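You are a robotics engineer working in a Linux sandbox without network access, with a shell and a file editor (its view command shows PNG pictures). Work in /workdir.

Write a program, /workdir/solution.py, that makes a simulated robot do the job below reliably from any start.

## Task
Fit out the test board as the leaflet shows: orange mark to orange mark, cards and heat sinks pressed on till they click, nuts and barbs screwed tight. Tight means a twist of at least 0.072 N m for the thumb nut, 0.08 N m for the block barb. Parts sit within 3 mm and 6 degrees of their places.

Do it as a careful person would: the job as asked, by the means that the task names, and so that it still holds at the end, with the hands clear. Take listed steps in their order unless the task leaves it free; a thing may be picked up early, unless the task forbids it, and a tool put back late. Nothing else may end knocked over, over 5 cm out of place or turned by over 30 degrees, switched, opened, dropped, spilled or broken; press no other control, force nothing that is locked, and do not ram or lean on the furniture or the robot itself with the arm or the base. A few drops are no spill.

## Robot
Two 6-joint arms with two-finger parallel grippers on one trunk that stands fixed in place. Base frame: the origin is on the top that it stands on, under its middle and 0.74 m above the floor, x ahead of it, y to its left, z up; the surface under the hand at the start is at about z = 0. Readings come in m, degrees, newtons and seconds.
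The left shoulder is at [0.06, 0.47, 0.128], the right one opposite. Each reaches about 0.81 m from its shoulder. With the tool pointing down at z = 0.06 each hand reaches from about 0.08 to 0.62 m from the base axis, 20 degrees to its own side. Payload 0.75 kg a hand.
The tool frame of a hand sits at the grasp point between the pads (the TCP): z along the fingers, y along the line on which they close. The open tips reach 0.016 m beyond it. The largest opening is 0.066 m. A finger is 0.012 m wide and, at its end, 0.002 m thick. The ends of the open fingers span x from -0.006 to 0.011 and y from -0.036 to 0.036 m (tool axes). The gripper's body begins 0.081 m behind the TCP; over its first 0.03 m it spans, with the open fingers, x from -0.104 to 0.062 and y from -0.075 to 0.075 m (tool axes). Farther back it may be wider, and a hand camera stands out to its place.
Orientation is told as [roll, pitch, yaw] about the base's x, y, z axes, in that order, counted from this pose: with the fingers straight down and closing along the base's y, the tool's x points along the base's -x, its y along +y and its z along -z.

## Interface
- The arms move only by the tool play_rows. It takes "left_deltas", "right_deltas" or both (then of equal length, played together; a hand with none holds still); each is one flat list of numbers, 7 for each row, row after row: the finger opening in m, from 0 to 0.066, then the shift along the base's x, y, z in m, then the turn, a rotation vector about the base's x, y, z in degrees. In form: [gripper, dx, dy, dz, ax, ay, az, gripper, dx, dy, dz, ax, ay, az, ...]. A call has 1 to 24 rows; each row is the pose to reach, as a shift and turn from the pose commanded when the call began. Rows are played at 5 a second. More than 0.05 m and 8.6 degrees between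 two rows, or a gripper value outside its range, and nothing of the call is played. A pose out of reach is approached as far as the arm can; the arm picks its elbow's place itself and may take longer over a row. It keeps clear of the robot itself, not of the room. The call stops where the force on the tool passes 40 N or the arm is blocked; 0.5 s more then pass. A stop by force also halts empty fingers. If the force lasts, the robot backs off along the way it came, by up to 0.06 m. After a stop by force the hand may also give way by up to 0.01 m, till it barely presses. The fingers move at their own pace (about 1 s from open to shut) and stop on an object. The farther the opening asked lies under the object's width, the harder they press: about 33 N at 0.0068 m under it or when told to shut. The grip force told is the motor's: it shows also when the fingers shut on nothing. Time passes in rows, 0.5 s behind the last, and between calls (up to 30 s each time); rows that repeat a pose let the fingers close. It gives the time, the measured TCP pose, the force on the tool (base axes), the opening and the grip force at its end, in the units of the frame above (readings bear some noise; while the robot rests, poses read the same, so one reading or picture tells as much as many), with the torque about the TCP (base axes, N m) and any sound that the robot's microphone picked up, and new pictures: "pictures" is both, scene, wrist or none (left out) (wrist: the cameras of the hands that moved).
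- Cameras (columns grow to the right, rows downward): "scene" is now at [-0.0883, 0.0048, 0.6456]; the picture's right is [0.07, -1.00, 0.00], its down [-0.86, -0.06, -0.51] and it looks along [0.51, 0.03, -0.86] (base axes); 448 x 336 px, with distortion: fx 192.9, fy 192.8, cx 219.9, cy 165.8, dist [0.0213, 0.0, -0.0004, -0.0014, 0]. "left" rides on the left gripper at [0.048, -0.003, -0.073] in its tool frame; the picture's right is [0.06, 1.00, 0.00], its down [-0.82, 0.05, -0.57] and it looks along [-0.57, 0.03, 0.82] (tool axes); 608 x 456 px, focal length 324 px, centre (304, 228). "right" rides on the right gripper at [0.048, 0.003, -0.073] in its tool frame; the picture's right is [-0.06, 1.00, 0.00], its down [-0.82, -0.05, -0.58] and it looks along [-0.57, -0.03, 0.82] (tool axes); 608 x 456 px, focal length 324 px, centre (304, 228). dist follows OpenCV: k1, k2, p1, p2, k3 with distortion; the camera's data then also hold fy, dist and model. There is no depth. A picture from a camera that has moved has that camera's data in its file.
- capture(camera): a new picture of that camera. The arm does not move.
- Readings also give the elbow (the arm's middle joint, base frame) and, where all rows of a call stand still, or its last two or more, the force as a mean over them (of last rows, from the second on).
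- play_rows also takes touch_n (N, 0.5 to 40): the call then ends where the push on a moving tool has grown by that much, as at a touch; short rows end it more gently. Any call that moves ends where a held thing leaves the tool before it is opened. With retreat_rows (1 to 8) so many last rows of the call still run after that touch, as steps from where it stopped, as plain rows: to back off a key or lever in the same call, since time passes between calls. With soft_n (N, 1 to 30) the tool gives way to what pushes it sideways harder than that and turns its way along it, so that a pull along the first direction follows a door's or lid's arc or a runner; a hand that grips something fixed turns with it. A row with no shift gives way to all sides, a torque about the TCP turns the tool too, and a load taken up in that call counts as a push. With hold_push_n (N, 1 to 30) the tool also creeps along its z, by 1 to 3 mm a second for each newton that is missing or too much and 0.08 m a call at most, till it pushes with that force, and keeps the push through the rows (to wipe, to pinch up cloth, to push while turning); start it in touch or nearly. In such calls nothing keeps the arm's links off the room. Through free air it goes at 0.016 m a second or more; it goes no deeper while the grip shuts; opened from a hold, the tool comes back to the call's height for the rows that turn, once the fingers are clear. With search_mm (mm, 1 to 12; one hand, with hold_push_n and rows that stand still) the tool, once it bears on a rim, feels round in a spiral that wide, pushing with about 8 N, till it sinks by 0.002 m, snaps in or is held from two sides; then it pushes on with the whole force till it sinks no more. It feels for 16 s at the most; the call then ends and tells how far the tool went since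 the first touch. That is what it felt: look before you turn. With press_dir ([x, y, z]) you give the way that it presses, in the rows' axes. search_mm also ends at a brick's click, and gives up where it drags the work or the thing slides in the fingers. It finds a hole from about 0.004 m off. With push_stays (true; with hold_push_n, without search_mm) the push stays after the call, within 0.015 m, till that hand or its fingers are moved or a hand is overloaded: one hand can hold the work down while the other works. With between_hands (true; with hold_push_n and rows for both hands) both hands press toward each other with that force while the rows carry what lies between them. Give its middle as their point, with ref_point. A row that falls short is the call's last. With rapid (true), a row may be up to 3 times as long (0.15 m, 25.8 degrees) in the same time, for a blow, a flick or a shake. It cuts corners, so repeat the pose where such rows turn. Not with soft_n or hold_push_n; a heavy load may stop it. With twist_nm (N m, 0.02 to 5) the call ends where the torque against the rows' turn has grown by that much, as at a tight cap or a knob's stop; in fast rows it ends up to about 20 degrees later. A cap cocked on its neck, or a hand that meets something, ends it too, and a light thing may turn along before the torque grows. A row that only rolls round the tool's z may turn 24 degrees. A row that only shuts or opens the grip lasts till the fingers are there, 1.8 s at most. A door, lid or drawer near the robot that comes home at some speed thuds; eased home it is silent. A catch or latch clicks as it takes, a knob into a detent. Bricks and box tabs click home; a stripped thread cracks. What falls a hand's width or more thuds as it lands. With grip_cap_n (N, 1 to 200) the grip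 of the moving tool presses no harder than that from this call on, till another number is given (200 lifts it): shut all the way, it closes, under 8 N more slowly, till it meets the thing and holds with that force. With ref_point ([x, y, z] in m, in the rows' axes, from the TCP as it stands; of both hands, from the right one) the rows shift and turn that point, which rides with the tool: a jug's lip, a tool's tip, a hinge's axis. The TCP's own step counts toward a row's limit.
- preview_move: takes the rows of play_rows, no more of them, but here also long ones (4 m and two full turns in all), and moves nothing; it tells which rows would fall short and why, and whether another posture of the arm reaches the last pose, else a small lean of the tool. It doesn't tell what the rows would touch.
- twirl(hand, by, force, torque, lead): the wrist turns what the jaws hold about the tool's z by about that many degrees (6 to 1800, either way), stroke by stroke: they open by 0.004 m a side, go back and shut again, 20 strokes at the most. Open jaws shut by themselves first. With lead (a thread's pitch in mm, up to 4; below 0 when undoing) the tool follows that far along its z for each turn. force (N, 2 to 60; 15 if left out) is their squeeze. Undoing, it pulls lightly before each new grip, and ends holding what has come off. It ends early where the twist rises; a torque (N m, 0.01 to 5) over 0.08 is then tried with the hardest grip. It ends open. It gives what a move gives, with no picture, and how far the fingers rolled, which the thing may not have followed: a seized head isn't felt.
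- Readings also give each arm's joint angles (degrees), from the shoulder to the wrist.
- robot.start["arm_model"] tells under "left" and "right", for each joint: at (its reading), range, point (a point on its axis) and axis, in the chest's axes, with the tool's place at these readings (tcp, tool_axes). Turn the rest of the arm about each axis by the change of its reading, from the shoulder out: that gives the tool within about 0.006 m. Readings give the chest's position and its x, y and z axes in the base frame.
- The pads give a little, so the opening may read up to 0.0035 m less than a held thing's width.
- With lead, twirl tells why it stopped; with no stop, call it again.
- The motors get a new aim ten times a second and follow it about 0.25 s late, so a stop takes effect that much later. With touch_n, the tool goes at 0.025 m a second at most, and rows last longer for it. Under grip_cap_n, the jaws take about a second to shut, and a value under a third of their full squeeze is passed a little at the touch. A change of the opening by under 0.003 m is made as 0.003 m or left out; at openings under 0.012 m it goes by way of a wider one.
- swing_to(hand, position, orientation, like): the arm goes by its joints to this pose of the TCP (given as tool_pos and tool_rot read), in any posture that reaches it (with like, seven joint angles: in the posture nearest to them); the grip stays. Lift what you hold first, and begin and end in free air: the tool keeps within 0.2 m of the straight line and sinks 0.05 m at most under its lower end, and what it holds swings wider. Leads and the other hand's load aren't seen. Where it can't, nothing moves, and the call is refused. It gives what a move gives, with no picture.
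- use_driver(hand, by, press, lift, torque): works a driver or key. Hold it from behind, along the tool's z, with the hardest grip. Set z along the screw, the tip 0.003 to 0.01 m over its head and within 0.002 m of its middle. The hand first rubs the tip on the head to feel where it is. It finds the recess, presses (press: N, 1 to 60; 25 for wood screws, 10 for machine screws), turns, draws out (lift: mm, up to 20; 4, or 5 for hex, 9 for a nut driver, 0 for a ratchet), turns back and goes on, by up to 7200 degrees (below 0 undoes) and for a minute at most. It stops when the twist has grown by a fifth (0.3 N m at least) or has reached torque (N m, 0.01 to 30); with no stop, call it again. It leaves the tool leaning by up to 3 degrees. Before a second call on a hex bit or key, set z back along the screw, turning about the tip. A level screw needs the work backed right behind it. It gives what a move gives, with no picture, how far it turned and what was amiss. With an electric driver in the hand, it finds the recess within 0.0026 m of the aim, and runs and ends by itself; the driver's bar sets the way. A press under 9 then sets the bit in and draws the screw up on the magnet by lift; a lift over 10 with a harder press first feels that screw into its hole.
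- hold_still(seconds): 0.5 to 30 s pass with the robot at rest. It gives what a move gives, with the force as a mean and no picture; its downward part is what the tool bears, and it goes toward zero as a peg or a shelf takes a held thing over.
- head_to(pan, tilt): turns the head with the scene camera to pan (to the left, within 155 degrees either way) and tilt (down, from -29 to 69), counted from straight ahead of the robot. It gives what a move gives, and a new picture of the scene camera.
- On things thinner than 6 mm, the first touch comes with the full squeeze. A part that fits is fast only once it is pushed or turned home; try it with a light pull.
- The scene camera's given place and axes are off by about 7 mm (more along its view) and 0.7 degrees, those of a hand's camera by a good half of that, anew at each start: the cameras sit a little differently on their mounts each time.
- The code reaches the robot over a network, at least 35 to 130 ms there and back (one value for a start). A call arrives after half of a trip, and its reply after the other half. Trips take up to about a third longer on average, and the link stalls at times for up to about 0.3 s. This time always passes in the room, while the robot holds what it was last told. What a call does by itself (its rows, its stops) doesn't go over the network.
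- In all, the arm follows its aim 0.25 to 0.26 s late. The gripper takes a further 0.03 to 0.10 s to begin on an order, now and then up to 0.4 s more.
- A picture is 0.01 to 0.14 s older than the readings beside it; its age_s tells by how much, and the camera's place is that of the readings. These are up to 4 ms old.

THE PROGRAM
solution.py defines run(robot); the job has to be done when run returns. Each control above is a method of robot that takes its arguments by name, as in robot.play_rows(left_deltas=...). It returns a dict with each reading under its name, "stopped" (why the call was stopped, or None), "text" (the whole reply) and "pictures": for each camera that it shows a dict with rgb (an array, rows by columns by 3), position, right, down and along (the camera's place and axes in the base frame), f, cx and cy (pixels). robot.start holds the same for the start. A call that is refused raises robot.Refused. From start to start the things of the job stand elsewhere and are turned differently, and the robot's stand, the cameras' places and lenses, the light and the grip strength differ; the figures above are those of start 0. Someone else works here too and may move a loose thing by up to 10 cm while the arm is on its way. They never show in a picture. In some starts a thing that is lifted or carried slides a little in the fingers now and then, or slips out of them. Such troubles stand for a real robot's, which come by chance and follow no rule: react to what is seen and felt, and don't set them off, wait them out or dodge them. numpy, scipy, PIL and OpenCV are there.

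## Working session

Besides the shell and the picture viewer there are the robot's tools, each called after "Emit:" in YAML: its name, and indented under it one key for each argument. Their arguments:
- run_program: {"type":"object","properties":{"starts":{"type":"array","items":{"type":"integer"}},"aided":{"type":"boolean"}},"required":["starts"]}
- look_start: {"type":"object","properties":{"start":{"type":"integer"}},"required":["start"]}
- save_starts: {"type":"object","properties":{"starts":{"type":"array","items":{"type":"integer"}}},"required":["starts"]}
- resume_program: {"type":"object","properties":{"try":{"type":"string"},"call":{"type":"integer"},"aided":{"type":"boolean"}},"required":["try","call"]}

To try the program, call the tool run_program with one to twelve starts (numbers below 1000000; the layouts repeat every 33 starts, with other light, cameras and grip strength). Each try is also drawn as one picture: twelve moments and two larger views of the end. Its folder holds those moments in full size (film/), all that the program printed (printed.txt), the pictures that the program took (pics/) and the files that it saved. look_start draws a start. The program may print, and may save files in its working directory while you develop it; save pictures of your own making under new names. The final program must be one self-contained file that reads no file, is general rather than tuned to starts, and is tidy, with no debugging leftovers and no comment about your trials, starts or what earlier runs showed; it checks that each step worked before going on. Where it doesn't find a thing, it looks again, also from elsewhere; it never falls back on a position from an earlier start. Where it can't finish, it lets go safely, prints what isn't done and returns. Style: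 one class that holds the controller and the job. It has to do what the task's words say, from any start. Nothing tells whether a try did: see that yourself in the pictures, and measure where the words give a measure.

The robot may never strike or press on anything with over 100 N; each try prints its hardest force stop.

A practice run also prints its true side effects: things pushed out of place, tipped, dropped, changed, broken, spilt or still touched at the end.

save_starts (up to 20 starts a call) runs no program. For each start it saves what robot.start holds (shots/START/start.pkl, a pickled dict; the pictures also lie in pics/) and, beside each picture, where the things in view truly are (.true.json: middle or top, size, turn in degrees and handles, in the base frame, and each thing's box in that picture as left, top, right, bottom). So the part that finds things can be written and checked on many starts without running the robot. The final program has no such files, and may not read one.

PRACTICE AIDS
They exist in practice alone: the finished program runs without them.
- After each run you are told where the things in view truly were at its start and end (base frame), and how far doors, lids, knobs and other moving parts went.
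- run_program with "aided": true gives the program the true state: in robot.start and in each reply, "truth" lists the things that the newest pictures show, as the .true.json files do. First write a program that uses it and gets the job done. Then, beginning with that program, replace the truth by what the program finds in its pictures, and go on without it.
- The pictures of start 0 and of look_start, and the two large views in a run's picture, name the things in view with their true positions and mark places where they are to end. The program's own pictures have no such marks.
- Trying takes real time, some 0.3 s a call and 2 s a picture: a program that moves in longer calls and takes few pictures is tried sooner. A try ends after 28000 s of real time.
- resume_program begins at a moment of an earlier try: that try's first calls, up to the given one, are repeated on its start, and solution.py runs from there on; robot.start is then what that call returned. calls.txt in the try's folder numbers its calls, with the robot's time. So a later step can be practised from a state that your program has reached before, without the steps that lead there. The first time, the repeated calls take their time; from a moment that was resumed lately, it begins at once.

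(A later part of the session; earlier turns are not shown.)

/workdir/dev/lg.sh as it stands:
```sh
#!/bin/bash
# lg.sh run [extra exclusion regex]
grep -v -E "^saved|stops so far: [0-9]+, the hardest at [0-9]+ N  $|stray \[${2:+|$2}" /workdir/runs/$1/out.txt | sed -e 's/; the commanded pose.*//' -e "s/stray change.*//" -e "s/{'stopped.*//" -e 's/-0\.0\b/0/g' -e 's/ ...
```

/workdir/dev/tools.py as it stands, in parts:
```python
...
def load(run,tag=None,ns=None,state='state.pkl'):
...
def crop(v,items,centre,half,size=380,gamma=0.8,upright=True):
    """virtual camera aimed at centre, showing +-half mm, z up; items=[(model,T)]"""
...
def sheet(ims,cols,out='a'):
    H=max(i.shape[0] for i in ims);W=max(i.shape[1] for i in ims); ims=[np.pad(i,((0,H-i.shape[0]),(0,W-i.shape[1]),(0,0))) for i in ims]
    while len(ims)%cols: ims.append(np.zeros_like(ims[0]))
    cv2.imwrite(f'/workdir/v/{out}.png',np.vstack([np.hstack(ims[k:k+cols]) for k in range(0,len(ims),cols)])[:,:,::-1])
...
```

```bash
cd /workdir/dev; ./lg.sh 031_start96 'stroke|regrip|saved|tighten| other ' | awk '/===== memory/{f++} f>=3' | cut -c1-190 | head -120
```

```text
===== memory stick t 1941.5
1260 examined 0.61 [0 0 -0.3 | 0 0 0] 5.46 left memory stick at [ -8.5 218.9 21.9] up [ 0. -0. 1.] true [ -8. 283. 22.] yaw -90.0 tilt 0 1.17
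 take memory stick left 37 lean 50 w 6.8 fits False
1263 stand-off [-0.7 0.6 0.7 | 0.3 0.9 0] 0.61 
1265 arrived [-0.7 0.8 -0.5 | 0.1 0 -0.2] 
1266 settled [-0.5 0.3 -0.2 | -0.1 0.2 0.1] 
1268 closed -0.90 33.30 
1270 grip [1.0 -0.2 0.5 | -0.5 1.1 -1.0] 0.54 [1.3 -0.2 0.9 | -0.5 1.2 -1.0] False 
 hand over from left
1274 grip [-0.3 0.1 -1.0 | 0.1 -1.4 -0.1] 0.52 [1.0 -0.2 -0.2 | -0.4 -0.1 -1.1] True 
 take memory stick right 5 lean 42 w 6.8 fits True
1277 stand-off [0.1 -0.3 0.1 | 0.2 -0.1 -0.1] 0.51 
1279 arrived [-0.1 -0.2 -0.7 | -0.1 0.1 0.1] 
1279 settled [-0.1 -0.2 -0.7 | -0.1 0.1 0.1] 
1281 closed -0.90 32.90 
1286 grip [0.4 -0.1 -0.2 | 0.2 -0.1 0] 0.34 [0.9 -0.1 0.2 | 0.2 0 0] False 
1292 grip [0 0.2 0.3 | -1.6 0.3 0.6] 0.49 [0.9 0.1 0.5 | -1.4 0.2 0.7] True 
1295 grip [0 0 -0.2 | 0.2 -0.1 -0.1] 0.45 [1.0 0.1 0.3 | -1.2 0.1 0.6] True 
1299 aimed [0.6 0.4 15.6 | -0.1 0.3 0.3] 
1300 dipped [0.8 -0.6 8.8 | -0.6 0.7 0.2] [-1.6 -3. 3.5] 
1301 lowered [1.0 0.6 5.6 | -0.4 0.5 0] [-0.4 -1.9 11.9] 
1303 grip [-0.1 -0.1 0.2 | -0.4 0 0.3] 0.40 [0.9 0 0.5 | -1.6 0.1 0.9] True 
1303 lodged 5.33 
1304 press 8 [ 0.8 0.6 10.1] -0.10 False 
1305 press 12 [-1.9 -2.5 11.1] -0.40 False 
1306 press 16 [ 0.1 1. 14.6] -0.40 False 
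1307 press 20 [ 0.6 1.3 13.7] -1.00 False 
1308 press 24 [ 0.3 1.5 17.1] -1.50 False 
 1309 play_rows heard: snap 
1309 press 28 [ 1.2 2.9 13.5] -5.29 True 
1320 verified [0.2 -0.5 0 | 0.5 0 0.1] 0.68 proud 0.02 memory stick at [ 0.2 -78.5 34.8] up [-0. 0.01 1. ] true [ -8. 283. 22.] yaw -90.0 tilt 0 
===== memory stick t 2031.9
1325 examined 0.56 [0 0 0.3 | 0 0 0] 6.14 left memory stick at [ -7.6 283. 22.2] up [0.01 0. 1. ] true [ -8. 283. 22.] yaw -90.0 tilt 0 1.17
 take memory stick left 50 lean 50 w 6.8 fits False
1328 stand-off [-0.2 0.3 0 | 0 1.2 -0.2] 0.49 
1330 arrived [-0.1 0.5 -0.1 | 0 0.1 0.1] 
1330 settled [-0.1 0.5 -0.1 | 0 0.1 0.1] 
1332 closed -0.90 32.80 
1334 grip [1.4 0.2 0.4 | 0.3 1.4 0.4] 0.56 [1.5 0.2 0.5 | 0.3 1.5 0.4] False 
 hand over from left
1338 grip [-0.5 -0.3 0.3 | -0.6 -0.9 -0.9] 0.50 [1.0 -0.1 0.9 | -0.3 0.6 -0.5] True 
 take memory stick right 6 lean 26 w 6.8 fits True
1341 stand-off [-0.2 0.4 1.0 | 0.7 -0.1 -0.1] 0.46 
1343 arrived [0.2 0.3 1.5 | 0.2 -0.1 0] 
1345 settled [0.3 -0.4 0.1 | -0.5 -0.5 -0.2] 
1347 closed -0.90 32.80 
1352 grip [-0.3 -0.2 -0.4 | 0.1 -1.0 0.1] 0.43 [0.2 -0.2 -0.8 | 0.1 -0.6 0.1] False 
1358 grip [0.5 0.2 -0.4 | -0.5 0.7 0.1] 0.48 [0.7 -0.1 -1.2 | -0.4 0.1 0.1] True 
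1361 grip [0.2 -0.1 -0.1 | 0.4 0.4 0] 0.50 [0.9 -0.2 -1.3 | 0 0.5 0.2] True 
1365 aimed [0.7 1.4 16.5 | -0.3 0.3 0] 
1366 dipped [0.8 -0.1 9.4 | -1.2 0.7 -0.2] [ 0. -1.1 2.8] 
1367 lowered [0.4 1.2 5.5 | -0.7 0.5 -0.1] [-1.7 -0.6 12.7] 
1369 grip [-0.4 -2.8 0.3 | 9.0 -0.4 -2.6] 0.43 [0.5 -3.0 -0.9 | 9.0 0 -2.4] True 
1369 lodged 5.34 
1372 grip [0.2 -0.1 -0.2 | 0.2 0.3 0] 0.42 [0.7 -3.2 -1.2 | 9.2 0.4 -2.5] True 
1375 grip [-0.1 -0.5 0.2 | 1.5 -0.1 -0.5] 0.44 [0.6 -3.6 -1.0 | 10.7 0.3 -3.0] True 
1379 aimed [0.2 0.8 16.4 | -1.6 0.1 0] 
1380 dipped [-0.2 -0.6 8.6 | -2.5 0.5 -0.1] [-1. -2.1 -0.2] 
1381 lowered [-0.1 0.3 3.1 | -2.4 0.4 0.1] [-0.4 -0.8 5.1] 
1383 grip [0.3 -2.0 -1.0 | 6.2 1.4 -1.9] 0.40 [0.9 -5.6 -2.0 | 16.9 1.7 -5.0] True 
1383 lodged 4.67 
1386 grip [0.4 1.4 -0.1 | -4.0 0.6 1.3] 0.41 [1.3 -4.2 -2.1 | 12.8 2.3 -3.9] True 
1389 grip [0.2 0 0 | -0.6 0.5 0.6] 0.42 [1.5 -4.2 -2.1 | 12.2 2.8 -3.4] True 
1392 aimed [0.5 1.0 15.9 | 0.7 0.5 -0.1] 
1393 dipped [-0.1 -0.6 8.5 | -0.3 0.9 -0.2] [-0.8 -2.5 0.1] 
1394 lowered [-0.5 0.1 1.6 | -0.2 0.9 -0.2] [0.2 0.5 1.4] 
1396 grip [-0.5 0.5 0.4 | -0.5 -0.9 0.4] 0.41 [1.0 -3.7 -1.7 | 11.8 1.9 -2.8] True 
1396 lodged 1.47 
1397 press 8 [1.1 2.2 1.2] -1.31 False 
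1398 press 12 [2.6 4.1 5.5] -1.62 False 
1399 press 16 [2.5 5.4 5.8] -2.32 False 
1400 press 20 [2.2 3.4 8.6] -3.32 False 
1401 press 24 [ 1.7 2.2 14.9] -3.62 False 
1402 press 28 [ 0.4 1.3 15. ] -3.62 False 
1403 press 32 [ 0. 1.8 22.7] -3.72 False 
1414 verified [0.1 -1.5 2.9 | -0.1 -0.4 0.1] 0.44 proud 3.37 memory stick at [ 0.1 -103.5 37.7] up [ 0.01 -0. 1. ] true [ -1. -90. 32.] yaw -90.0 tilt 15 
1420 press 8 [-0.9 0. 0.5] -4.39 False 
1421 press 12 [ 0.4 -1.1 1.1] -10.51 False 
1422 press 16 [ 0.4 -1.2 1.5] -17.51 False 
1429 verified [-0.1 1.2 7.3 | 1.9 -7.3 -0.2] 0.17 proud 15.92 memory stick at [ 0. -102. 39.] up [0. 0. 1.] true [ -1. -90. 32.] yaw -90.0 tilt 15 
1433 verified [-0.1 0.7 1.7 | 2.2 -2.7 0.2] 0.38 proud 4.83 memory stick at [ -0.1 -101.3 36.5] up [0.05 0.04 1. ] true [ -1. -90. 32.] yaw -90.0 tilt 15 
1439 press 8 [0.3 0.2 1.1] -3.61 False 
1440 press 12 [-0.3 0. 1.2] -8.81 False 
1441 press 16 [0.3 0.9 1.4] -16.20 False 
1448 verified [1.4 -0.1 1.3 | 0.2 -2.1 0.1] 0.38 proud 3.75 memory stick at [ 1.4 -102.1 36.1] up [0.04 0. 1. ] true [ -1. -90. 32.] yaw -90.0 tilt 15 
1458 press 8 [-0.3 -0.5 1.3] -4.71 False 
1459 press 12 [0.2 0.2 1.9] -10.99 False 
1460 press 16 [0.7 0.8 1.5] -18.29 False 
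1467 verified [-1.2 0.7 6.2 | -0.4 -2.3 0.1] 0.39 proud 8.88 memory stick at [ -1.2 -101.3 41. ] up [ 0.04 -0.01 1. ] true [ -1. -90. 32.] yaw -90.0 tilt 15 
Setback: the memory stick is not home.
1473 not found memory stick at [ -1.2 -101.3 41. ] up [ 0.04 -0.01 1. ] true [ -1. -90. 32.] yaw -90.0 tilt 15 0.63
Setback: the memory stick is not where it was.
 search memory stick [ -1.18 -101.29 40.98]
1489 doubtful False memory stick at [ 44.4 -13.9 49.2] up [-0.51 0.76 -0.39] true [ -1. -90. 32.] yaw -90.0 tilt 15 0.41
1493 doubtful False memory stick at [40.9 0.5 55.5] up [-0.34 -0.94 -0.05] true [ -1. -90. 32.] yaw -90.0 tilt 15 0.25
1498 doubtful False memory stick at [54.8 28.9 56. ] up [-0.45 0.82 0.35] true [ -1. -90. 32.] yaw -90.0 tilt 15 0.36
1502 doubtful False memory stick at [46.8 29.2 65.3] up [ 0.31 0.83 -0.46] true [ -1. -90. 32.] yaw -90.0 tilt 15 0.36
1507 doubtful False memory stick at [ 48.3 -26.2 60.9] up [-0.26 0.87 -0.42] true [ -1. -90. 32.] yaw -90.0 tilt 15 0.35
1512 doubtful False memory stick at [40.9 28.7 43.9] up [-0.28 -0.96 -0.05] true [ -1. -90. 32.] yaw -90.0 tilt 15 0.30
1569 doubtful False memory stick at [-14.7 157.1 12.3] up [-0.02 0.95 -0.32] true [ -1. -90. 32.] yaw -90.0 tilt 15 0.66
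1573 doubtful False memory stick at [ -0.5 157.7 11.7] up [ 0. 0.93 -0.36] true [ -1. -90. 32.] yaw -90.0 tilt 15 0.67
1577 doubtful True memory stick at [-21.1 152.2 3.4] up [-0. 1. -0.] true [ -1. -90. 32.] yaw -90.0 tilt 15 0.75
1581 examined 0.35 [0 0 -1.9 | 0 0 0] inf left memory stick at [-22.3 150.3 5.7] up [0. 1. 0.] true [ -1. -90. 32.] yaw -90.0 tilt 15 0.64
1585 examined 0.75 [0 0 0 | 0 0 0] 18.54 left graphics card at [-121.5 195.2 10.6] up [0.99 0. 0.11] 1.19
 take graphics card left IMPROVISED skew 9 span 52 lean 20 w 50.0 fits False
1588 stand-off [0 0.2 0.1 | 0.1 0 0] 0.82 
1590 arrived [-0.1 -0.1 -0.3 | -0.2 0.1 -0.2] 
1590 settled [-0.1 -0.1 -0.3 | -0.2 0.1 -0.2] 
1592 closed -0.50 32.70 
1594 grip [-0.5 0.3 2.3 | 7.9 1.7 1.4] 0.83 [-0.4 0.3 2.8 | 7.9 1.9 1.4] False 
1596 grip [0 0 0.2 | 1.6 0.6 0.5] 0.87 [-0.5 0.3 3.0 | 9.5 2.5 1.9] False 
1598 put [-0.2 -0.2 1.2 | 0 0 -0.2] 
1607 examined 0.47 [0 0 -0.7 | 0 0 0] inf left memory stick at [-19.4 152. 3.5] up [ 0. -1. -0.] true [ -1. -90. 32.] yaw -90.0 tilt 15 0.66
1607 shove inf 14 0 
Setback: no grasp gets the memory stick fitted.
1613 not found memory stick at [-19.4 152. 3.5] up [ 0. -1. -0.] true [ -1. -90. 32.] yaw -90.0 tilt 15 0.60
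Setback: the memory stick is not where it was.
 search memory stick [-19.41 152.05 3.52]
1629 doubtful False memory stick at [ 53.5 156.7 16.2] up [ 0.22 0.92 -0.32] true [ -1. -90. 32.] yaw -90.0 tilt 15 0.50
1633 doubtful False memory stick at [ 45. 147.7 3.6] up [-0.12 -0.99 -0.11] true [ -1. -90. 32.] yaw -90.0 tilt 15 0.61
```

```bash
cd /workdir/dev; cat ../src/80_handle.py
```

```text
    # -------------------------------------------------------------------------- taking and putting down

    def opening_at(self, arm, tool, width, part):
        """How far the fingers can open around a part, with the tool there."""
        wide = min(width + PLAY[1], 66)
        roomy = self.is_free(arm, joints_for(arm, tool)[None], 0, wide, part, alone=True)[0]
        return wide if roomy else min(width + PLAY[0], 66)

    def holds(self, arm):
        return arm.load is not None and -4 < arm.width - arm.grasp.width < 2.5

    def make_do(self, arm):
        """Where the shut fingers have their part by another width than they should, takes that as a hold to carry it by."""
        if not self.holds(arm) and arm.opening == 0 and arm.width > 2:
            arm.grasp = Record(tool=arm.grasp.tool, width=arm.width + 1, fits=False)

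    def holder(self, part):
        return next((arm for arm in self.arms if arm.load is part), None)

    def held_pose(self, arm):
        return self.tool(arm) @ arm.grip

    def shut(self, arm, squeeze):
        self.set_fingers(arm, 0, grip_cap_n=squeeze)
        self.play(arm, [arm.q], touches=True)

    def take(self, arm, part, grasp):
        """Takes a part from where it rests, or from the other hand."""
        kind, tool, giver = part.kind, part.pose @ grasp.start, self.other(arm)
        opening, self.sought = self.opening_at(arm, tool, grasp.span, part), tool
        self.set_fingers(arm, opening, grip_cap_n=200)
        self.travel(arm, joints_for(arm, backed(tool, STAND_OFF)), rest=2)
        view = self.look(arm)
        doubt = doubt_along(view.pose[:3, 3] - part.seen[:3, 3], 0.25, 1, 30 / kind.radius)
        seen, _, share = fit_edges(self.sights_of(part, [view]), part.seen, doubt)
        self.note('stand-off', part, gap(seen, part.seen), share)
        if share < 0.5 * part.share:
            raise Setback(f'the {kind.name} is not where it was')
        tool = frame((seen[:3, 3] - part.seen[:3, 3]) * (1, 1, giver.load is part)) @ tool
        self.slide(arm, backed(tool, 0.8 * STAND_OFF), backed(tool, 4), speed=12, rest=2)
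        self.slide(arm, tool, speed=4, rest=2)
        self.note('arrived', part, gap(tool, self.tool(arm)))
        for bar, tries in ((9, 1), (4, 5)):
            if length(gap(tool, self.tool(arm))[:3]) > bar:
                raise Setback(f'the fingers do not get around the {kind.name}')
            self.settle(arm, tool, frame(TIP * Z), np.r_[1.1, 1.1, min(kind.half[2] / 5, 1), [2 * DEG] * 3], tries)
        miss = gap(invert(self.tool(arm)) @ tool, UPRIGHT) * (1, 0, 1, 0, 1, 0)
        self.note('settled', part, gap(tool, self.tool(arm)))
        self.shut(arm, kind.squeeze)
        arm.load, arm.grasp, arm.grip, arm.share = part, grasp, nudged(UPRIGHT, miss) @ invert(grasp.tool), 0
        self.note('closed', part, arm.width - grasp.width, arm.squeeze)
        if grasp.start is not grasp.tool:
            self.make_do(arm)
        if not self.holds(arm):
            arm.load = None
            self.set_fingers(arm, opening)
            raise Setback(f'the fingers missed the {kind.name}')
        if giver.load is part:
            self.let_go(giver)
        else:
            self.slide(arm, raised(self.tool(arm), LIFT), speed=8, rest=2)
        self.check_grip(arm)

    def call_witness(self, arm):
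        """Has the other hand's camera look at the part that the arm holds from the side. Gives that arm if it got there."""
        other, kind, pose, now = self.other(arm), arm.load.kind, self.held_pose(arm), arm.q
        if other.load is not None or not kind.folds:
            return None
        q = self.camera_at(other, pose[:3, 3], 1.6, np.array([130, 210]) + 0.7 * kind.radius, 2000, 130)
        for arm.q in joints_for(arm, np.array([raised(self.tool(arm), height) for height in (-35, 0, 25)])):
            q = q[within_range(other, q, 2 * DEG) & self.is_free(other, q, 4, 66)]
        arm.q, eyes = now, (true_tool(other, q) @ mount_frame(other))[:, :3, 3]
        hidden = sum(hidden_by(model, (invert(T) @ pose)[:3, 3], carry(invert(T), eyes)) for model, T in self.bodies(arm)[2:])
        rays, side = eyes - pose[:3, 3], pose[:3, np.argmin(kind.half)] if len(kind.homes) else self.tool(arm)[:3, 1]
        costs = hidden + length(rays) / 400 + 0.1 * np.abs(q - other.q).max(1) - np.abs(unit(rays) @ side)
        return next((other for goal in q[np.argsort(costs)[:4]] if self.reaches(other, goal)), None)

    def check_grip(self, arm, witness=None):
        """Finds where the part lies in the hand, from the hand's own picture and that of a witness."""
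        own, beside = self.look(arm), witness and self.look(witness)
        if not self.holds(arm):
            raise Setback(f'the {arm.load.kind.name} has slipped out')
        grip, share = self.grip_in(arm, own, beside)
        self.note('grip', arm.load, gap(grip, arm.grip), share, gap(grip, invert(arm.grasp.tool)), bool(beside))
        arm.grip, arm.share = grip, share

    def grip_in(self, arm, own, beside):
        """The held part's frame in the tool's, and how well the pictures bear it out. It may have slid or swung."""
        kind, width, back = arm.load.kind, arm.grasp.width, invert(own.tool)
        views = [Record(rgb=view.rgb, f=view.f, centre=view.centre, pose=back @ view.pose,
                        blockers=[(model, back @ T) for model, T in view.blockers + self.furniture()[:1]])
                 for view in (own, beside) if view]
        views[0].blockers[:2] = hand_bodies(UPRIGHT, width)[:2]

        def score(poses, fine):
            edges, tints = likeness(kind.model, poses, views, fine)
            return edges + 0.5 * tints

        def fitted(start, doubt):
            grip, _, share = fit_edges([(kind.model, view, view.blockers) for view in views], start, doubt)
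            return Record(grip=grip, share=share, value=share + score(grip[None], 1)[0])

        down, roll = -back[:3, 2] * (1, 0, 1), 18 * bool(beside and not arm.grasp.fits)
        ray = views[0].pose[:3, 3] - arm.grip[:3, 3]
        loose = doubt_of(1.5, 3) if beside else doubt_along(ray, 0.1 if arm.share else 0.25, 0.7, (1, 2, 1))
        best = fitted(arm.grip, loose)
        if arm.share and not beside and length(gap(best.grip, arm.grip)[:3]) > 0.7:
            best = fitted(arm.grip, doubt_along(down, 2, 0.2, (1, 2, 1)))
            if max(gap(best.grip, grip)[:3] @ down for grip in (arm.grip, invert(arm.grasp.tool))) < -0.8:
                best = fitted(arm.grip, doubt_of(0.1, 0.5))
        if beside or not len(kind.homes):
            spread = np.r_[np.array([1, 0.3, 1]) * (2.5 if beside else 0.7), np.radians([1 + roll, 9, 1 + roll / 4])]
            draws, pads = self.random.normal(size=(4000 + 2000 * roll, 7)), frame((PAD_MIDDLE, 0, TIP - 5))
            steps = draws[:, :6] * spread + (1.5 + 3 * draws[:, 6:]) * np.r_[down, 0, 0, 0]
            poses = nudged(pads, steps) @ invert(pads) @ arm.grip
            poses = climb(score, poses[np.argsort(-score(poses, 0))[:10]], 0.3 * spread, self.random)[0]
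            moved = max((fitted(pose, loose) for pose in poses[:5]), key=lambda fit: fit.value)
            self.note('  other', None, gap(moved.grip, best.grip), moved.value, best.value, moved.share, best.share)
            if moved.value > best.value + 0.04 and moved.share > (0.9 * best.share if beside else 1.15 * best.share + 0.04):
                best = moved
        return best.grip, best.share

    def let_go(self, arm):
        """Opens the fingers and draws the hand back."""
        self.relax(arm)
        part, tool = arm.load, self.tool(arm)
        opening = self.opening_at(arm, tool, arm.grasp.width, part)
        part.pose, arm.load = self.held_pose(arm), None
        self.set_fingers(arm, opening)
        self.relax(arm)
        self.slide(arm, backed(tool, STAND_OFF), speed=10, rest=2)

    def put_down(self, arm, pose):
        part, self.sought = arm.load, pose @ invert(arm.grip)
        self.travel(arm, joints_for(arm, raised(self.sought, LIFT)), rest=2)
        self.check_grip(arm)
        tool = pose @ invert(arm.grip)
        self.slide(arm, raised(tool, 15), raised(tool, 4), speed=12, rest=2)
        self.slide(arm, raised(tool, -2.5), speed=3, rest=2, touches=True)
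        self.note('put', part, gap(self.held_pose(arm), pose))
        self.let_go(arm)
        part.pose = pose

    def can_pass(self, arm, pose, grasp):
        """Whether the other hand can take the held part at that pose with that grasp, and this one draw back then."""
        part, taker, now, clear = arm.load, self.other(arm), arm.q, True
        given, taken = pose @ invert(arm.grip), pose @ grasp.tool
        for arm.q in joints_for(arm, np.array([backed(given, STAND_OFF), given])):
            clear &= self.is_free(taker, joints_for(taker, np.array([taken, backed(taken, STAND_OFF)])), 0,
                                  grasp.width + PLAY[1], part).all()
        arm.q = now
        return clear

    def hand_over(self, arm, places, costs):
        """Takes the part to the best meeting place (costs: places x the other hand's grasps) that suits both hands.

        The other hand takes it over there, unless it has shifted too far on the way."""
        part = arm.load
        for place, number in np.transpose(np.unravel_index(np.argsort(costs, None)[:200], costs.shape)):
            grasp = part.kind.grasps[number]
            if np.isfinite(costs[place, number]) and self.can_pass(arm, places[place], grasp):
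                self.travel(arm, joints_for(arm, places[place] @ invert(arm.grip)), rest=2)
                self.check_grip(arm, self.call_witness(arm))
                part.pose = part.seen = self.held_pose(arm)
                part.share = 0.4
                if self.can_pass(arm, part.pose, grasp):
                    self.take(self.other(arm), part, grasp)
                return
        raise Setback(f'the hands cannot pass the {part.kind.name}')

    def move_on(self, arm, plan, direct):
        """Takes the held part to its seat if direct and if the grip allows that, else to the best stop on the way."""
        part, kind, width = arm.load, arm.load.kind, arm.grasp.width
        seats, to_tool = self.free_seats(kind), invert(arm.grip)
        poses = kind.seats[seats, None] @ spins_of(kind)
        costs = self.reach_costs(arm, raised(poses, 1) @ to_tool, width, part, kind.entry + 25)
        if kind.way == 'screw':
            costs += np.abs(joints_for(arm, poses @ to_tool)[..., 5] + 0.9 * STROKE)
        if direct and arm.grasp.fits and np.isfinite(costs).any():
            seat, spin = np.unravel_index(np.argmin(costs), costs.shape)
            return self.fit(arm, seats[seat], poses[seat, spin])
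        plan = plan if len(plan.table) else self.plan(part, True)
        cost, pose = self.table_stops(arm, part, arm.grip, width, plan)
        in_air = self.air_stops(arm, part, arm.grip, width, plan)
        if in_air.min() < cost:
            return self.hand_over(arm, plan.air, in_air)
        if pose is None:
            places = self.table_places(part, frame(axes=(DOWN @ arm.grip)[None, :3, :3]))
            pose = self.table_stops(arm, part, arm.grip, width, Record(table=places, from_table=np.zeros(len(places))))[1]
        if pose is None:
            raise Setback(f'there is no place for the {kind.name}')
        return self.put_down(arm, pose)

    def pushes(self, arm, part, shift):
        """The cost and the frame at which the shut fingertips best begin to move a resting part by the shift.

        They push it from behind where there is room, and else drag it by its top."""
        way, draw, count = unit(shift), self.random.uniform, 3000
        points = carry(part.pose, part.kind.outline)
        low, middle, high = points[:, 2].min(), part.pose[:3, 3], points[:, 2].max()
        tips = middle + way * draw(((points - middle) @ way).min() - 10, 0, (count, 1))
        tips[:, 2] = draw(low + 5, high + 3, count)
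        axes = facing(np.c_[self.random.normal(0, 0.5, (count, 2)), -np.ones(count)], about(Z, draw(0, 7, count))[:, :3, 1], tips)
        tools, model = axes @ frame((-PAD_MIDDLE, 0, -TIP)), [(part.kind.model, part.pose)]
        fingers = carry(tools, hand_points(0)[0][hand_points(0)[1] < 2])
        meets = touching(fingers + 7 * way, 0, model) | touching(fingers - 2.5 * Z, 0, model)
        tools = tools[~touching(fingers, 0.8, model).any(1) & meets.any(1)]
        costs = (tools[:, 2, 3] + TIP * tools[:, 2, 2] - low) / (high - low) + tools[:, 2, 2]
        for share in (0, 0.5, 1) * bool(len(tools)):
            costs += self.reach_costs(arm, frame(share * (shift + 4 * way) - 3 * Z) @ tools, -PLAY[0], part, LIFT)
        return (costs.min(), tools[np.argmin(costs)]) if len(tools) else (np.inf, None)

    def shove(self, part):
        """Pushes a part that no grasp gets at to a place where one does."""
        kind, ground, options = part.kind, self.ground(part), []
        shifts = about(Z, np.arange(24) * np.pi / 12)[:, None, :3, 0] * np.arange(8, 65, 8)[:, None]
        poses = dropped(kind, (frame(shifts) @ part.pose).reshape(-1, 4, 4), ground).reshape(24, -1, 4, 4)
        clear = np.logical_and.accumulate(poses[..., 2, 3] < part.pose[2, 3] + 1.5, 1) & (length(shifts) > 10)
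        shifts, poses = shifts[clear], poses[clear]
        gains = self.grasp_costs(part, poses, LIFT).min((0, 2)) + length(shifts) / 60 if len(poses) else []
        for k in np.argsort(gains)[:min(np.isfinite(gains).sum(), 20)]:
            for arm in self.free_arms():
                cost, tool = self.pushes(arm, part, shifts[k])
                options.append((cost + gains[k], arm, tool, k))
        cost, arm, tool, k = min(options, key=lambda option: option[0], default=[np.inf] * 4)
        self.note('shove', part, cost, len(poses), np.isfinite(gains).sum())
        if not np.isfinite(cost):
            raise Setback(f'no grasp gets the {kind.name} fitted')
        self.sought = tool
        self.set_fingers(arm, 0)
        self.travel(arm, joints_for(arm, backed(tool, STAND_OFF)), rest=2)
        self.look(arm)
        self.slide(arm, backed(tool, 0.8 * STAND_OFF), backed(tool, 4), tool, speed=6, rest=2)
        self.settle(arm, tool, frame(TIP * Z), np.r_[1.1, 1.1, 1.1, [3 * DEG] * 3])
        self.slide(arm, raised(tool, -4), frame(shifts[k] + 4 * unit(shifts[k]) - 4 * Z) @ tool, speed=3, rest=2, touches=True)
        part.pose = poses[k]
        self.slide(arm, backed(self.tool(arm), STAND_OFF), speed=8, rest=2)

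    def pick_up(self, part, aside):
        """Takes a resting part in the way that gets it fitted best. Gives the plan for that, or None if there is no way."""
        kind, place = part.kind, part.pose[:3, 3]
        cost, arm, grasp, plan = self.best_grasp(part, aside)
        near = joints_for(arm, part.pose @ grasp.start) if np.isfinite(cost) else None
        if not self.examine(part, self.nearest_arms(place) if near is None else [arm, self.other(arm)], near):
            self.note('not found', part)
            self.parts, self.missed_at = [other for other in self.parts if other is not part], place
            raise Setback(f'the {kind.name} is not where it was')
        if part.kind is not kind:
            raise Setback(f'that is a {part.kind.name}, not a {kind.name}')
        cost, arm, grasp, plan = self.best_grasp(part, aside)
        self.note('examined', part, part.share, gap(part.seen, part.pose), cost, arm.name)
        if not np.isfinite(cost):
            return None
        self.take(arm, part, grasp)
        return plan
```

```bash
cd /workdir/dev; cat ../src/35_fit.py; cat > /tmp/a.py <<'E'
from tools import *
ims=[]
V,st=load('031_start96',ns=[1360,1361,1368,1369])
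for v in V: ims.append(crop(v,[],(0,-102,45),85,420))
V,st=load('031_start94',ns=range(1334,1381))
for v in V:
    if v.n in (1336,1338,1351,1353,1378,1380): ims.append(crop(v,[],(0,-78,35),80,420))
print([v.n for v in V])
sheet(ims,4)
E
./py /tmp/a.py
```

```text
# ------------------------------------------------------------------------------------ fitting models to pictures

def tone_of(view):
    """The picture, slightly smoothed. Also notes its grain."""
    if not hasattr(view, 'tone'):
        view.tone = cv2.GaussianBlur(view.rgb, (0, 0), 0.7)
        steps = np.diff(view.tone[:160:2, ::4].astype(float), axis=0)
        view.grain = float(np.mean(np.sort(length(steps), None)[:steps.size // 5])) / 2 + 0.1
    return view.tone


def edge_strength(view, slope, brightness):
    """From 0 to 1: how sure a slope of the tone is an edge, in shade as in light."""
    slope = np.maximum(slope - 0.7 * view.grain, 0)
    return slope / (slope + 1.5 * view.grain + 0.015 * (brightness + 25))


def unhidden(view, points, blockers):
    pixels, depth = project(view, points)
    clear = (depth > 20) & ((pixels > 3) & (pixels < np.array(view.rgb.shape[1::-1]) - 4)).all(1)
    for model, T in blockers:
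        back = invert(T)
        clear[clear] = ~hidden_by(model, (back @ view.pose)[:3, 3], carry(back, points[clear]))
    return clear


def edges_in_view(model, T, view, blockers=()):
    """The model's visible edge points: places, pixels, normals in the picture, and lengths in pixels."""
    edges = model.edges
    sight = unit((invert(T) @ view.pose)[:3, 3] - edges[:, :3])
    left, right = (sight * edges[:, 6:9]).sum(1), (sight * edges[:, 9:12]).sum(1)
    edges = edges[np.where(edges[:, 12] > 0, left * right < 0, np.maximum(left, right) > 0.12)]
    edges = edges[unhidden(view, carry(T, edges[:, :3]), [(model, T), *blockers])]
    points = carry(T, edges[:, :3])
    pixels = project(view, points)[0]
    along = project(view, points + (edges[:, 3:6] * edges[:, 13:]) @ T[:3, :3].T)[0] - pixels
    return points, pixels, unit(along)[:, ::-1] * (1, -1), length(along)


def edge_profiles(view, pixels, normals, reach):
    """The edges that cross each point's normal within reach: offsets and strengths from 0 to 1."""
    offsets = np.arange(-reach - 2, reach + 3, dtype=float)
    spots = (pixels[:, None, None] + offsets[:, None, None] * normals[:, None, None]
             + np.array([-1.0, 0, 1])[:, None] * (normals[:, ::-1] * (1, -1))[:, None, None]).astype(np.float32)
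    tone = cv2.remap(tone_of(view), spots.reshape(len(pixels), -1, 2), None, cv2.INTER_LINEAR,
                     borderMode=cv2.BORDER_REPLICATE).reshape(len(pixels), -1, 3, 3).astype(np.float32)
    across = length((tone[:, 2:] - tone[:, :-2]).mean(2)) / 2
    sideways = length(tone[:, 1:-1, 2] - tone[:, 1:-1, 0])[:, 1:-1] / 2
    before, here, after = across[:, :-2], across[:, 1:-1], across[:, 2:]
    peak = (here > before) & (here >= after)
    fine = np.where(peak, (after - before) / np.maximum(4 * here - 2 * before - 2 * after, 1e-9), 0)
    return offsets[2:-2] + fine, peak * edge_strength(view, here - 0.8 * sideways, tone[:, 2:-2, 1, 1])


def fit_edges(sights, T, doubt, prior=None, reaches=(6, 3, 2, 2)):
    """Lays a model's edges on those in the pictures.

    sights: (model, view, blockers) for each picture; doubt: the covariance of the prior frame.
    Gives the frame, its covariance and the share of the edges that the pictures bear out."""
    prior, stiffness = T if prior is None else prior, np.linalg.inv(doubt)
    normal, share = stiffness, 0.0
    for reach in reaches:
        rows = []
        for model, view, blockers in sights:
            points, pixels, normals, sizes = edges_in_view(model, T, view, blockers)
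            if len(points):
                slopes = np.einsum('na,nai->ni', normals, pixel_slopes(view, points, T[:3, 3]))
                rows.append((slopes, sizes, *edge_profiles(view, pixels, normals, reach)))
        if not rows:
            return T, doubt, 0.0
        slopes, sizes, offsets, strengths = (np.concatenate(column) for column in zip(*rows))
        step, pull, each = np.zeros(6), gap(prior, T), np.arange(len(slopes))
        for width in np.geomspace(0.55 * reach, 0.6, 5):
            misses = offsets - (slopes @ step)[:, None]
            votes = strengths * np.exp(-0.5 * (misses / width) ** 2)
            best = votes.argmax(1)
            weight = votes[each, best] * strengths[each, best] * sizes / 8 / 0.4 ** 2
            normal = stiffness + slopes.T @ (weight[:, None] * slopes)
            step = np.linalg.solve(normal, stiffness @ pull + slopes.T @ (weight * offsets[each, best]))
        T, share = nudged(T, step), sizes @ votes[each, best] / sizes.sum()
    return T, np.linalg.inv(normal), share


def doubt_of(shift, degrees):
    """A covariance from the spreads along and about the three axes."""
    return np.diag(np.r_[np.broadcast_to(shift, 3), np.broadcast_to(degrees, 3) * DEG] ** 2)


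def doubt_along(ray, depth, sideways, degrees):
    """A covariance with one spread along a ray and another across it."""
    doubt = doubt_of(sideways, degrees)
    doubt[:3, :3] += (depth ** 2 - sideways ** 2) * np.outer(unit(ray), unit(ray))
    return doubt
[1336, 1338, 1342, 1351, 1353, 1357, 1378, 1380]
```

View /workdir/v/a.png

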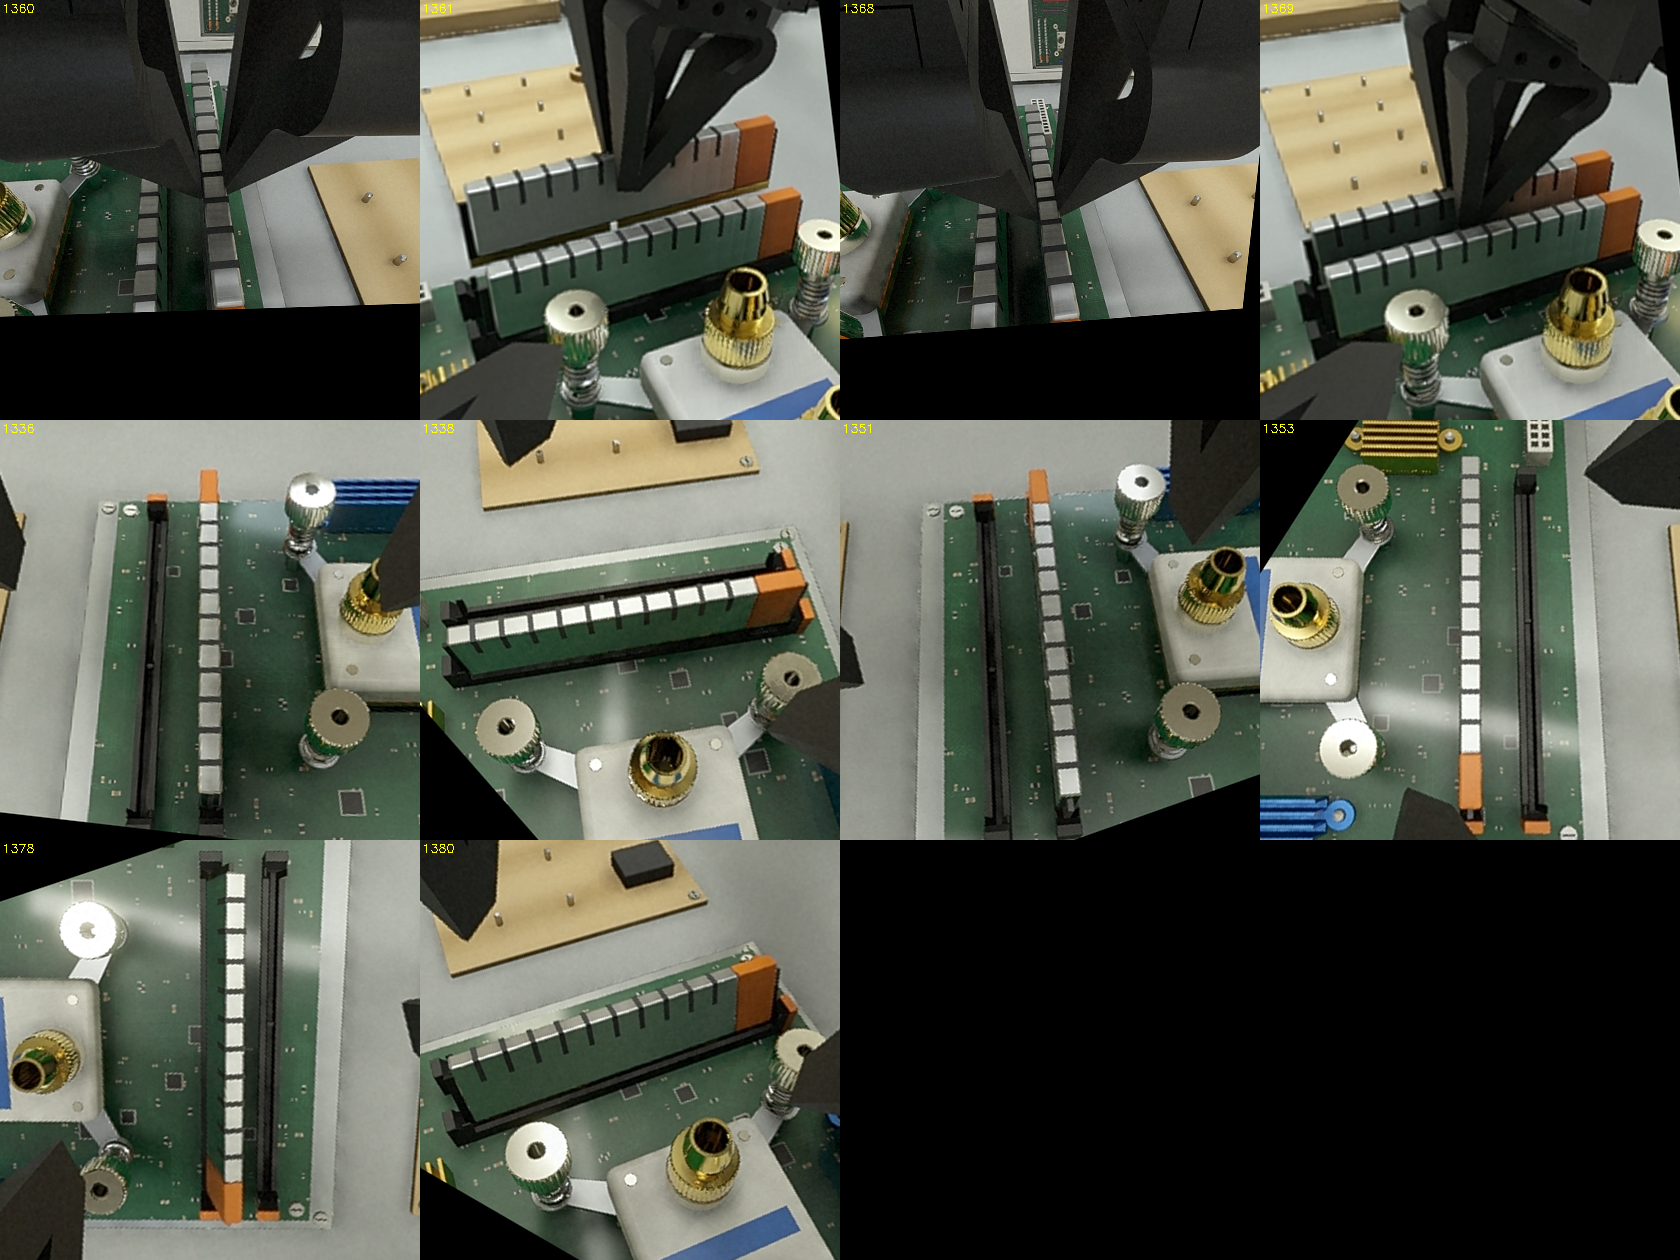

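```bash
cd /workdir/dev; ./lg.sh 031_start93 'stroke|regrip|saved|tighten| other |stand-off|arrived|settled| press (8|12|16|20) ' | awk '/===== memory/{f++} f>=2' | cut -c1-170 | grep -v "doubtful False" | head -150
```

```text
===== memory stick t 2330.8
1504 examined 0.53 [0 0 0.4 | 0 0 0] 0.04 left memory stick at [ -7.4 251.3 22.1] up [-0. 0. 1.] true [ -8. 251. 22.] yaw -90.0 tilt 0 1.09
 take memory stick left 0 lean 0 w 6.8 fits True
1514 closed -0.80 30.80 
1516 grip [0.3 0.1 -0.9 | 0.3 -0.7 0] 0.41 [0 0.1 -1.0 | 0.3 -0.7 0] False 
1520 grip [-0.4 -0.2 0.3 | 0.8 0.1 -0.1] 0.45 [-0.4 -0.1 -0.7 | 1.1 -0.7 -0.1] True 
1523 grip [-0.1 -0.2 0.2 | -1.3 0 -0.3] 0.43 [-0.5 -0.2 -0.5 | -0.1 -0.7 -0.4] True 
1527 aimed [0 -0.2 15.9 | 1.3 0.1 -0.1] 
1528 dipped [0.4 0.5 8.4 | 2.0 0.4 -0.1] [-1.3 2.4 1.5] 
1529 lowered [0.8 -0.4 5.4 | 1.7 0.3 -0.1] [-0.7 -1.4 10.4] 
1531 grip [-0.1 0.1 0.2 | -0.4 -0.2 -0.2] 0.40 [-0.6 -0.1 -0.4 | -0.5 -0.9 -0.6] True 
1531 lodged 5.35 
1536 press 24 [ 1.8 -0.3 17.3] -1.50 False 
 1537 play_rows heard: snap 
1537 press 28 [ 0.8 -2.4 14.6] -4.31 True 
1548 verified [0 0.1 0.5 | 2.7 1.9 -0.2] 0.67 proud 2.72 memory stick at [ 0. 78.1 35.3] up [-0.03 0.05 1. ] true [ 0. 102. 35.] yaw -90.0 tilt 1 
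===== memory stick t 2392.5
1552 examined 0.53 [0 0 0.3 | 0 0 0] 13.12 left memory stick at [ -7.6 186.9 22.3] up [-0.01 -0. 1. ] true [ 0. 102. 35.] yaw -90.0 tilt 1 1.14
 take memory stick left 1 lean 0 w 6.8 fits True
1561 closed -0.80 31.10 
1563 grip [0.2 0.2 -0.2 | -0.2 -0.4 0.2] 0.41 [0.2 0.2 -0.1 | -0.2 -0.5 0.2] False 
 hand over from left
1567 grip [0.1 -0.5 0.2 | 1.4 0.9 -0.4] 0.47 [0.3 -0.3 0.1 | 1.2 0.3 -0.2] True 
 take memory stick right 56 lean 47 w 36 fits False
1575 closed -1.50 30.90 
 1579 play_rows heard: thud|stopped in row 6 (right hand): the held thing left the tool
Setback: stopped in row 6 (right hand): the held thing left the tool
1589 not found memory stick at [ 83.9 -23.7 68.9] up [-0.49 0.68 0.54] true [ 0. 102. 35.] yaw -90.0 tilt 1 0.57
Setback: the memory stick is not where it was.
 search memory stick [ 83.95 -23.66 68.87]
1612 doubtful True memory stick at [ 61.1 -39.6 26.9] up [ 0.07 -0.93 0.36] true [ 0. 78. 35.] yaw -90.0 tilt 2 0.71
1617 examined 0.46 [0 0 0 | 0 0 0] 15.55 left memory stick at [ 62.1 -40. 29.3] up [-0.07 0.92 0.38] true [ 0. 78. 35.] yaw -90.0 tilt 2 0.73
 take memory stick left IMPROVISED skew 18 span 38 lean 5 w 36.0 fits False
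1628 closed -29.90 30.60 
1630 grip [-0.5 1.9 0 | -1.6 -0.1 -2.5] 0.12 [-0.6 1.9 1.0 | -1.5 0.1 -2.5] False 
 hand over from left
1634 grip [-1.1 0.3 4.8 | 67.6 -6.5 -1.5] 0.13 [-1.8 2.2 5.8 | 66.2 -4.9 -3.7] True 
 hand over from left
1639 grip [0.9 -7.9 -3.2 | 29.9 2.2 6.7] 0.40 [-0.9 -5.8 2.5 | 96.1 2.1 -0.3] True 
 hand over from left
1645 grip [-0.7 4.9 -7.5 | 0.9 1.3 -3.7] 0.33 [-1.6 -0.9 -5.0 | 97.0 0 -4.2] True 
 take memory stick right 0 lean 94 w 6.8 fits True
1653 closed -0.20 30.40 
1658 grip [0.4 0.2 -0.6 | 0.1 0.4 -0.1] 0.43 [0.6 0.2 -0.5 | 0.1 0.4 -0.1] False 
1664 grip [1.3 -0.5 4.5 | 1.5 -1.1 0.4] 0.49 [1.9 -0.3 4.0 | 1.6 -0.7 0.3] True 
1667 grip [0 0 -0.1 | -0.1 0 0] 0.49 [1.9 -0.3 3.9 | 1.5 -0.7 0.3] True 
1671 aimed [1.2 0.6 15.4 | -0.1 0 0] 
1672 dipped [0.9 -0.1 9.1 | -0.8 0.5 0] [-1.2 -1.8 2.8] 
1673 lowered [0.7 0 5.3 | -0.4 0.2 -0.1] [-0.6 -1.7 10.4] 
1675 grip [0 -0.1 -0.1 | 0.3 0.1 0] 0.45 [1.9 -0.3 3.9 | 1.8 -0.6 0.3] True 
1675 lodged 5.42 
1680 press 24 [ 3.7 3.3 16.8] -1.57 False 
1681 press 28 [ 4.4 4.5 17.9] -1.97 False 
1682 press 32 [ 3.1 1.9 18.8] -2.05 False 
1683 press 36 [ 4.1 2. 20.3] -2.05 False 
1684 press 40 [ 2.2 0. 21.3] -2.06 False 
1685 press 44 [ 4.9 3.1 25.1] -2.06 False 
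1696 verified [1.7 -0.8 3.2 | -0.7 1.6 0.2] 0.64 proud 5.07 memory stick at [ 1.7 -102.8 38. ] up [-0.03 -0.01 1. ] true [ 0. 102. 35.] yaw -90.0 tilt 1 
1708 press 24 [ 0.8 1.1 18.7] -0.03 False 
1709 press 28 [ 1.9 1.1 21.2] -0.13 False 
1710 press 32 [ 2.5 3.2 23.2] -0.11 False 
1711 press 36 [ 0.7 0.4 22.8] -0.18 False 
1712 press 40 [ 2.2 2.1 26.8] -0.06 False 
1713 press 44 [ 1.4 1.7 29.1] -0.06 False 
1714 press 48 [ 3.1 3.4 27.1] -0.14 False 
1715 press 52 [ 3.1 2.3 30.7] -0.12 False 
1716 press 56 [ 2.8 3. 31. ] -0.28 False 
1717 press 60 [ 2.9 4.4 31.7] -0.25 False 
1718 press 64 [ 2.1 2.2 33.6] -0.41 False 
1719 press 68 [ 4. 4.9 32.1] -0.46 False 
1726 verified [0.4 -0.5 9.3 | -3.3 0.2 0] 0.35 proud 9.71 memory stick at [ 0.4 -102.5 44.1] up [-0. -0.06 1. ] true [ 0. 78. 35.] yaw -90.0 tilt 2 
1742 verified [1.9 -0.2 6.8 | 0.2 -2.2 0.3] 0.24 proud 9.41 memory stick at [ 1.9 -102.2 41.6] up [0.04 0. 1. ] true [ 0. 78. 35.] yaw -90.0 tilt 2 
1758 verified [-0.2 -1.2 3.6 | -3.3 0.4 0.1] 0.30 proud 4.20 memory stick at [ -0.2 -103.2 38.4] up [-0.01 -0.06 1. ] true [ 0. 78. 35.] yaw -90.0 tilt 2 
Setback: the memory stick is not home.
1764 not found memory stick at [ -0.2 -103.2 38.4] up [-0.01 -0.06 1. ] true [ 0. 78. 35.] yaw -90.0 tilt 2 0.63
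Setback: the memory stick is not where it was.
 search memory stick [ -0.15 -103.23 38.38]
1864 doubtful True memory stick at [161.1 286.5 15.1] up [ 0. 0.71 -0.7 ] true [ 0. 102. 35.] yaw -90.0 tilt 1 0.76
1868 examined 0.44 [0 0 1.0 | 0 0 0] 7.97 left memory stick at [ -7.1 218.3 22.2] up [0. 0. 1.] true [ 0. 102. 35.] yaw -90.0 tilt 1 1.06
 take memory stick left 34 lean 25 w 6.8 fits False
1875 closed -0.80 31.40 
1877 grip [-0.5 0.5 -0.3 | 0.2 0.6 -0.7] 0.58 [-0.8 0.5 -0.1 | 0.2 0.5 -0.7] False 
 hand over from left
1881 grip [-0.6 0.1 0.6 | -0.1 0 0] 0.52 [-1.4 0.6 0.6 | 0 0.6 -0.7] True 
 take memory stick right 28 lean 28 w 6.8 fits True
1888 closed -0.80 31.00 
1893 grip [-0.3 -0.3 -0.1 | -0.4 -0.5 0] 0.43 [0.1 -0.3 -0.5 | -0.4 -0.5 0] False 
1899 grip [-0.4 -0.3 1.5 | 1.1 0.1 0.7] 0.50 [-0.3 -0.6 1.0 | 0.7 -0.5 0.7] True 
1902 grip [0 0 0.1 | 0.2 0.1 0.1] 0.49 [-0.3 -0.7 1.1 | 0.8 -0.4 0.8] True 
1905 aimed [0.1 0.7 15.4 | -0.5 -0.1 0] 
1906 dipped [1.1 -0.8 9.1 | -1.1 0.4 -0.2] [-1.6 -2.5 0.9] 
1907 lowered [1.2 0.1 5.8 | -0.8 0.5 -0.4] [ 0.5 -2.3 8.7] 
1909 grip [0 -0.1 0 | 0.4 0.2 0.1] 0.46 [-0.3 -0.8 1.1 | 1.2 -0.2 0.9] True 
1909 lodged 5.76 
1914 press 24 [ 0.7 -0.8 17.4] -0.30 False 
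1915 press 28 [ 1.6 2. 19.2] -0.40 False 
1916 press 32 [ 0.1 -1.4 21. ] -0.50 False 
1917 press 36 [-1.4 -1.2 22.7] -0.70 False 
1928 verified [0.3 0.7 5.7 | 0.6 1.1 -0.1] 0.71 proud 7.03 memory stick at [ 0.3 -77.3 40.5] up [-0.02 0.01 1. ] true [ 0. 102. 35.] yaw -90.0 tilt 1 
1940 press 24 [ 1.7 2.3 14.3] -2.61 False 
 1941 play_rows heard: snap 
1941 press 28 [ 1.1 0.2 15.8] -5.31 True 
1948 verified [0.3 0.4 -0.5 | -5.1 0.2 -0.1] 0.66 proud 0.14 memory stick at [ 0.3 -77.6 34.3] up [-0. -0.09 1. ] true [ 0. 102. 35.] yaw -90.0 tilt 1 
===== memory stick t 2990.5
1952 not found memory stick at [161.1 286.5 15.1] up [ 0. 0.71 -0.7 ] true [ 0. 102. 35.] yaw -90.0 tilt 1 0.41
Setback: the memory stick is not where it was.
 search memory stick [161.13 286.52 15.12]
2044 doubtful True memory stick at [-21.5 160.5 15.9] up [0. 1. 0.] true [ 0. 102. 35.] yaw -90.0 tilt 1 0.72
2048 not found memory stick at [-21.5 160.5 15.9] up [0. 1. 0.] true [ 0. 102. 35.] yaw -90.0 tilt 1 0.52
Setback: the memory stick is not where it was.
 search memory stick [-21.45 160.54 15.94]
2205 doubtful True memory stick at [ -4.2 -122.2 32.3] up [0. 0.98 0.21] true [ 0. -77. 35.] yaw -90.0 tilt 3 0.71
2209 examined 0.49 [0 0 0 | 0 0 0] 18.49 right memory stick at [ -9.9 -120.4 15.5] up [-0.01 0.97 -0.24] true [ 0. 78. 35.] yaw -90.0 tilt 2 0.64
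 take memory stick right IMPROVISED skew 15 span 40 lean 26 w 36.0 fits False
Setback: the fingers do not get around the memory stick.
2223 not found memory stick at [ -9.9 -120.4 15.5] up [-0.01 0.97 -0.24] true [ 0. 102. 35.] yaw -90.0 tilt 1 0.69
Setback: the memory stick is not where it was.
 search memory stick [ -9.92 -120.36 15.48]
Traceback (most recent call last):
 File "/workdir/dev/x_base.py", line 87, in job
 try: s.add(kind)
 ~~~~~^^^^^^
 File "/workdir/dev/x_base.py", line 77, in add
 def add(s,kind): s.t_add=s.t; print('=====',kind.name,'t',s.t); s.mark(); return super().add(kind)
 ~~~~~~~~~~~^^^^^^
 File "/workdir/dev/job.py", line 2540, in add
 self.goes_through(self.search, kind)
 ~~~~~~~~~~~~~~~~~^^^^^^^^^^^^^^^^^^^
 File "/workdir/dev/job.py", line 2519, in goes_through
 step(*arguments)
 ~~~~^^^^^^^^^^^^
 File "/workdir/dev/x_base.py", line 79, in search
 def search(s,kind): print(' search',kind.name,s.missed_at); return super().search(kind)
 ~~~~~~~~~~~~~~^^^^^^
 File "/workdir/dev/job.py", line 1844, in search
 self.take_stock([], region, bare_board)
 ~~~~~~~~~~~~~~~^^^^^^^^^^^^^^^^^^^^^^^^
 File "/workdir/dev/job.py", line 1825, in take_stock
 real = self.examine(part, self.nearest_arms(place)) and self.is_new(part, [])
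 ~~~~~~~~~~~~^^^^^^^^^^^^^^^^^^^^^^^^^^^^^^^^
 File "/workdir/dev/job.py", line 1810, in examine
 return self.locate(part, self.look_closely(part, arms, near))
 ~~~~~~~~~~~~~~~~~^^^^^^^^^^^^^^^^^^
 File "/workdir/dev/job.py", line 1733, in look_closely
 views += filter(None, [self.visit(arm, q[best])])
 ~~~~~~~~~~^^^^^^^^^^^^^^
 File "/workdir/dev/job.py", line 1554, in visit
 return self.look(arm) if self.reaches(arm, q) else None
 ~~~~~~~~~^^^^^
 File "/workdir/dev/job.py", line 1482, in look
```

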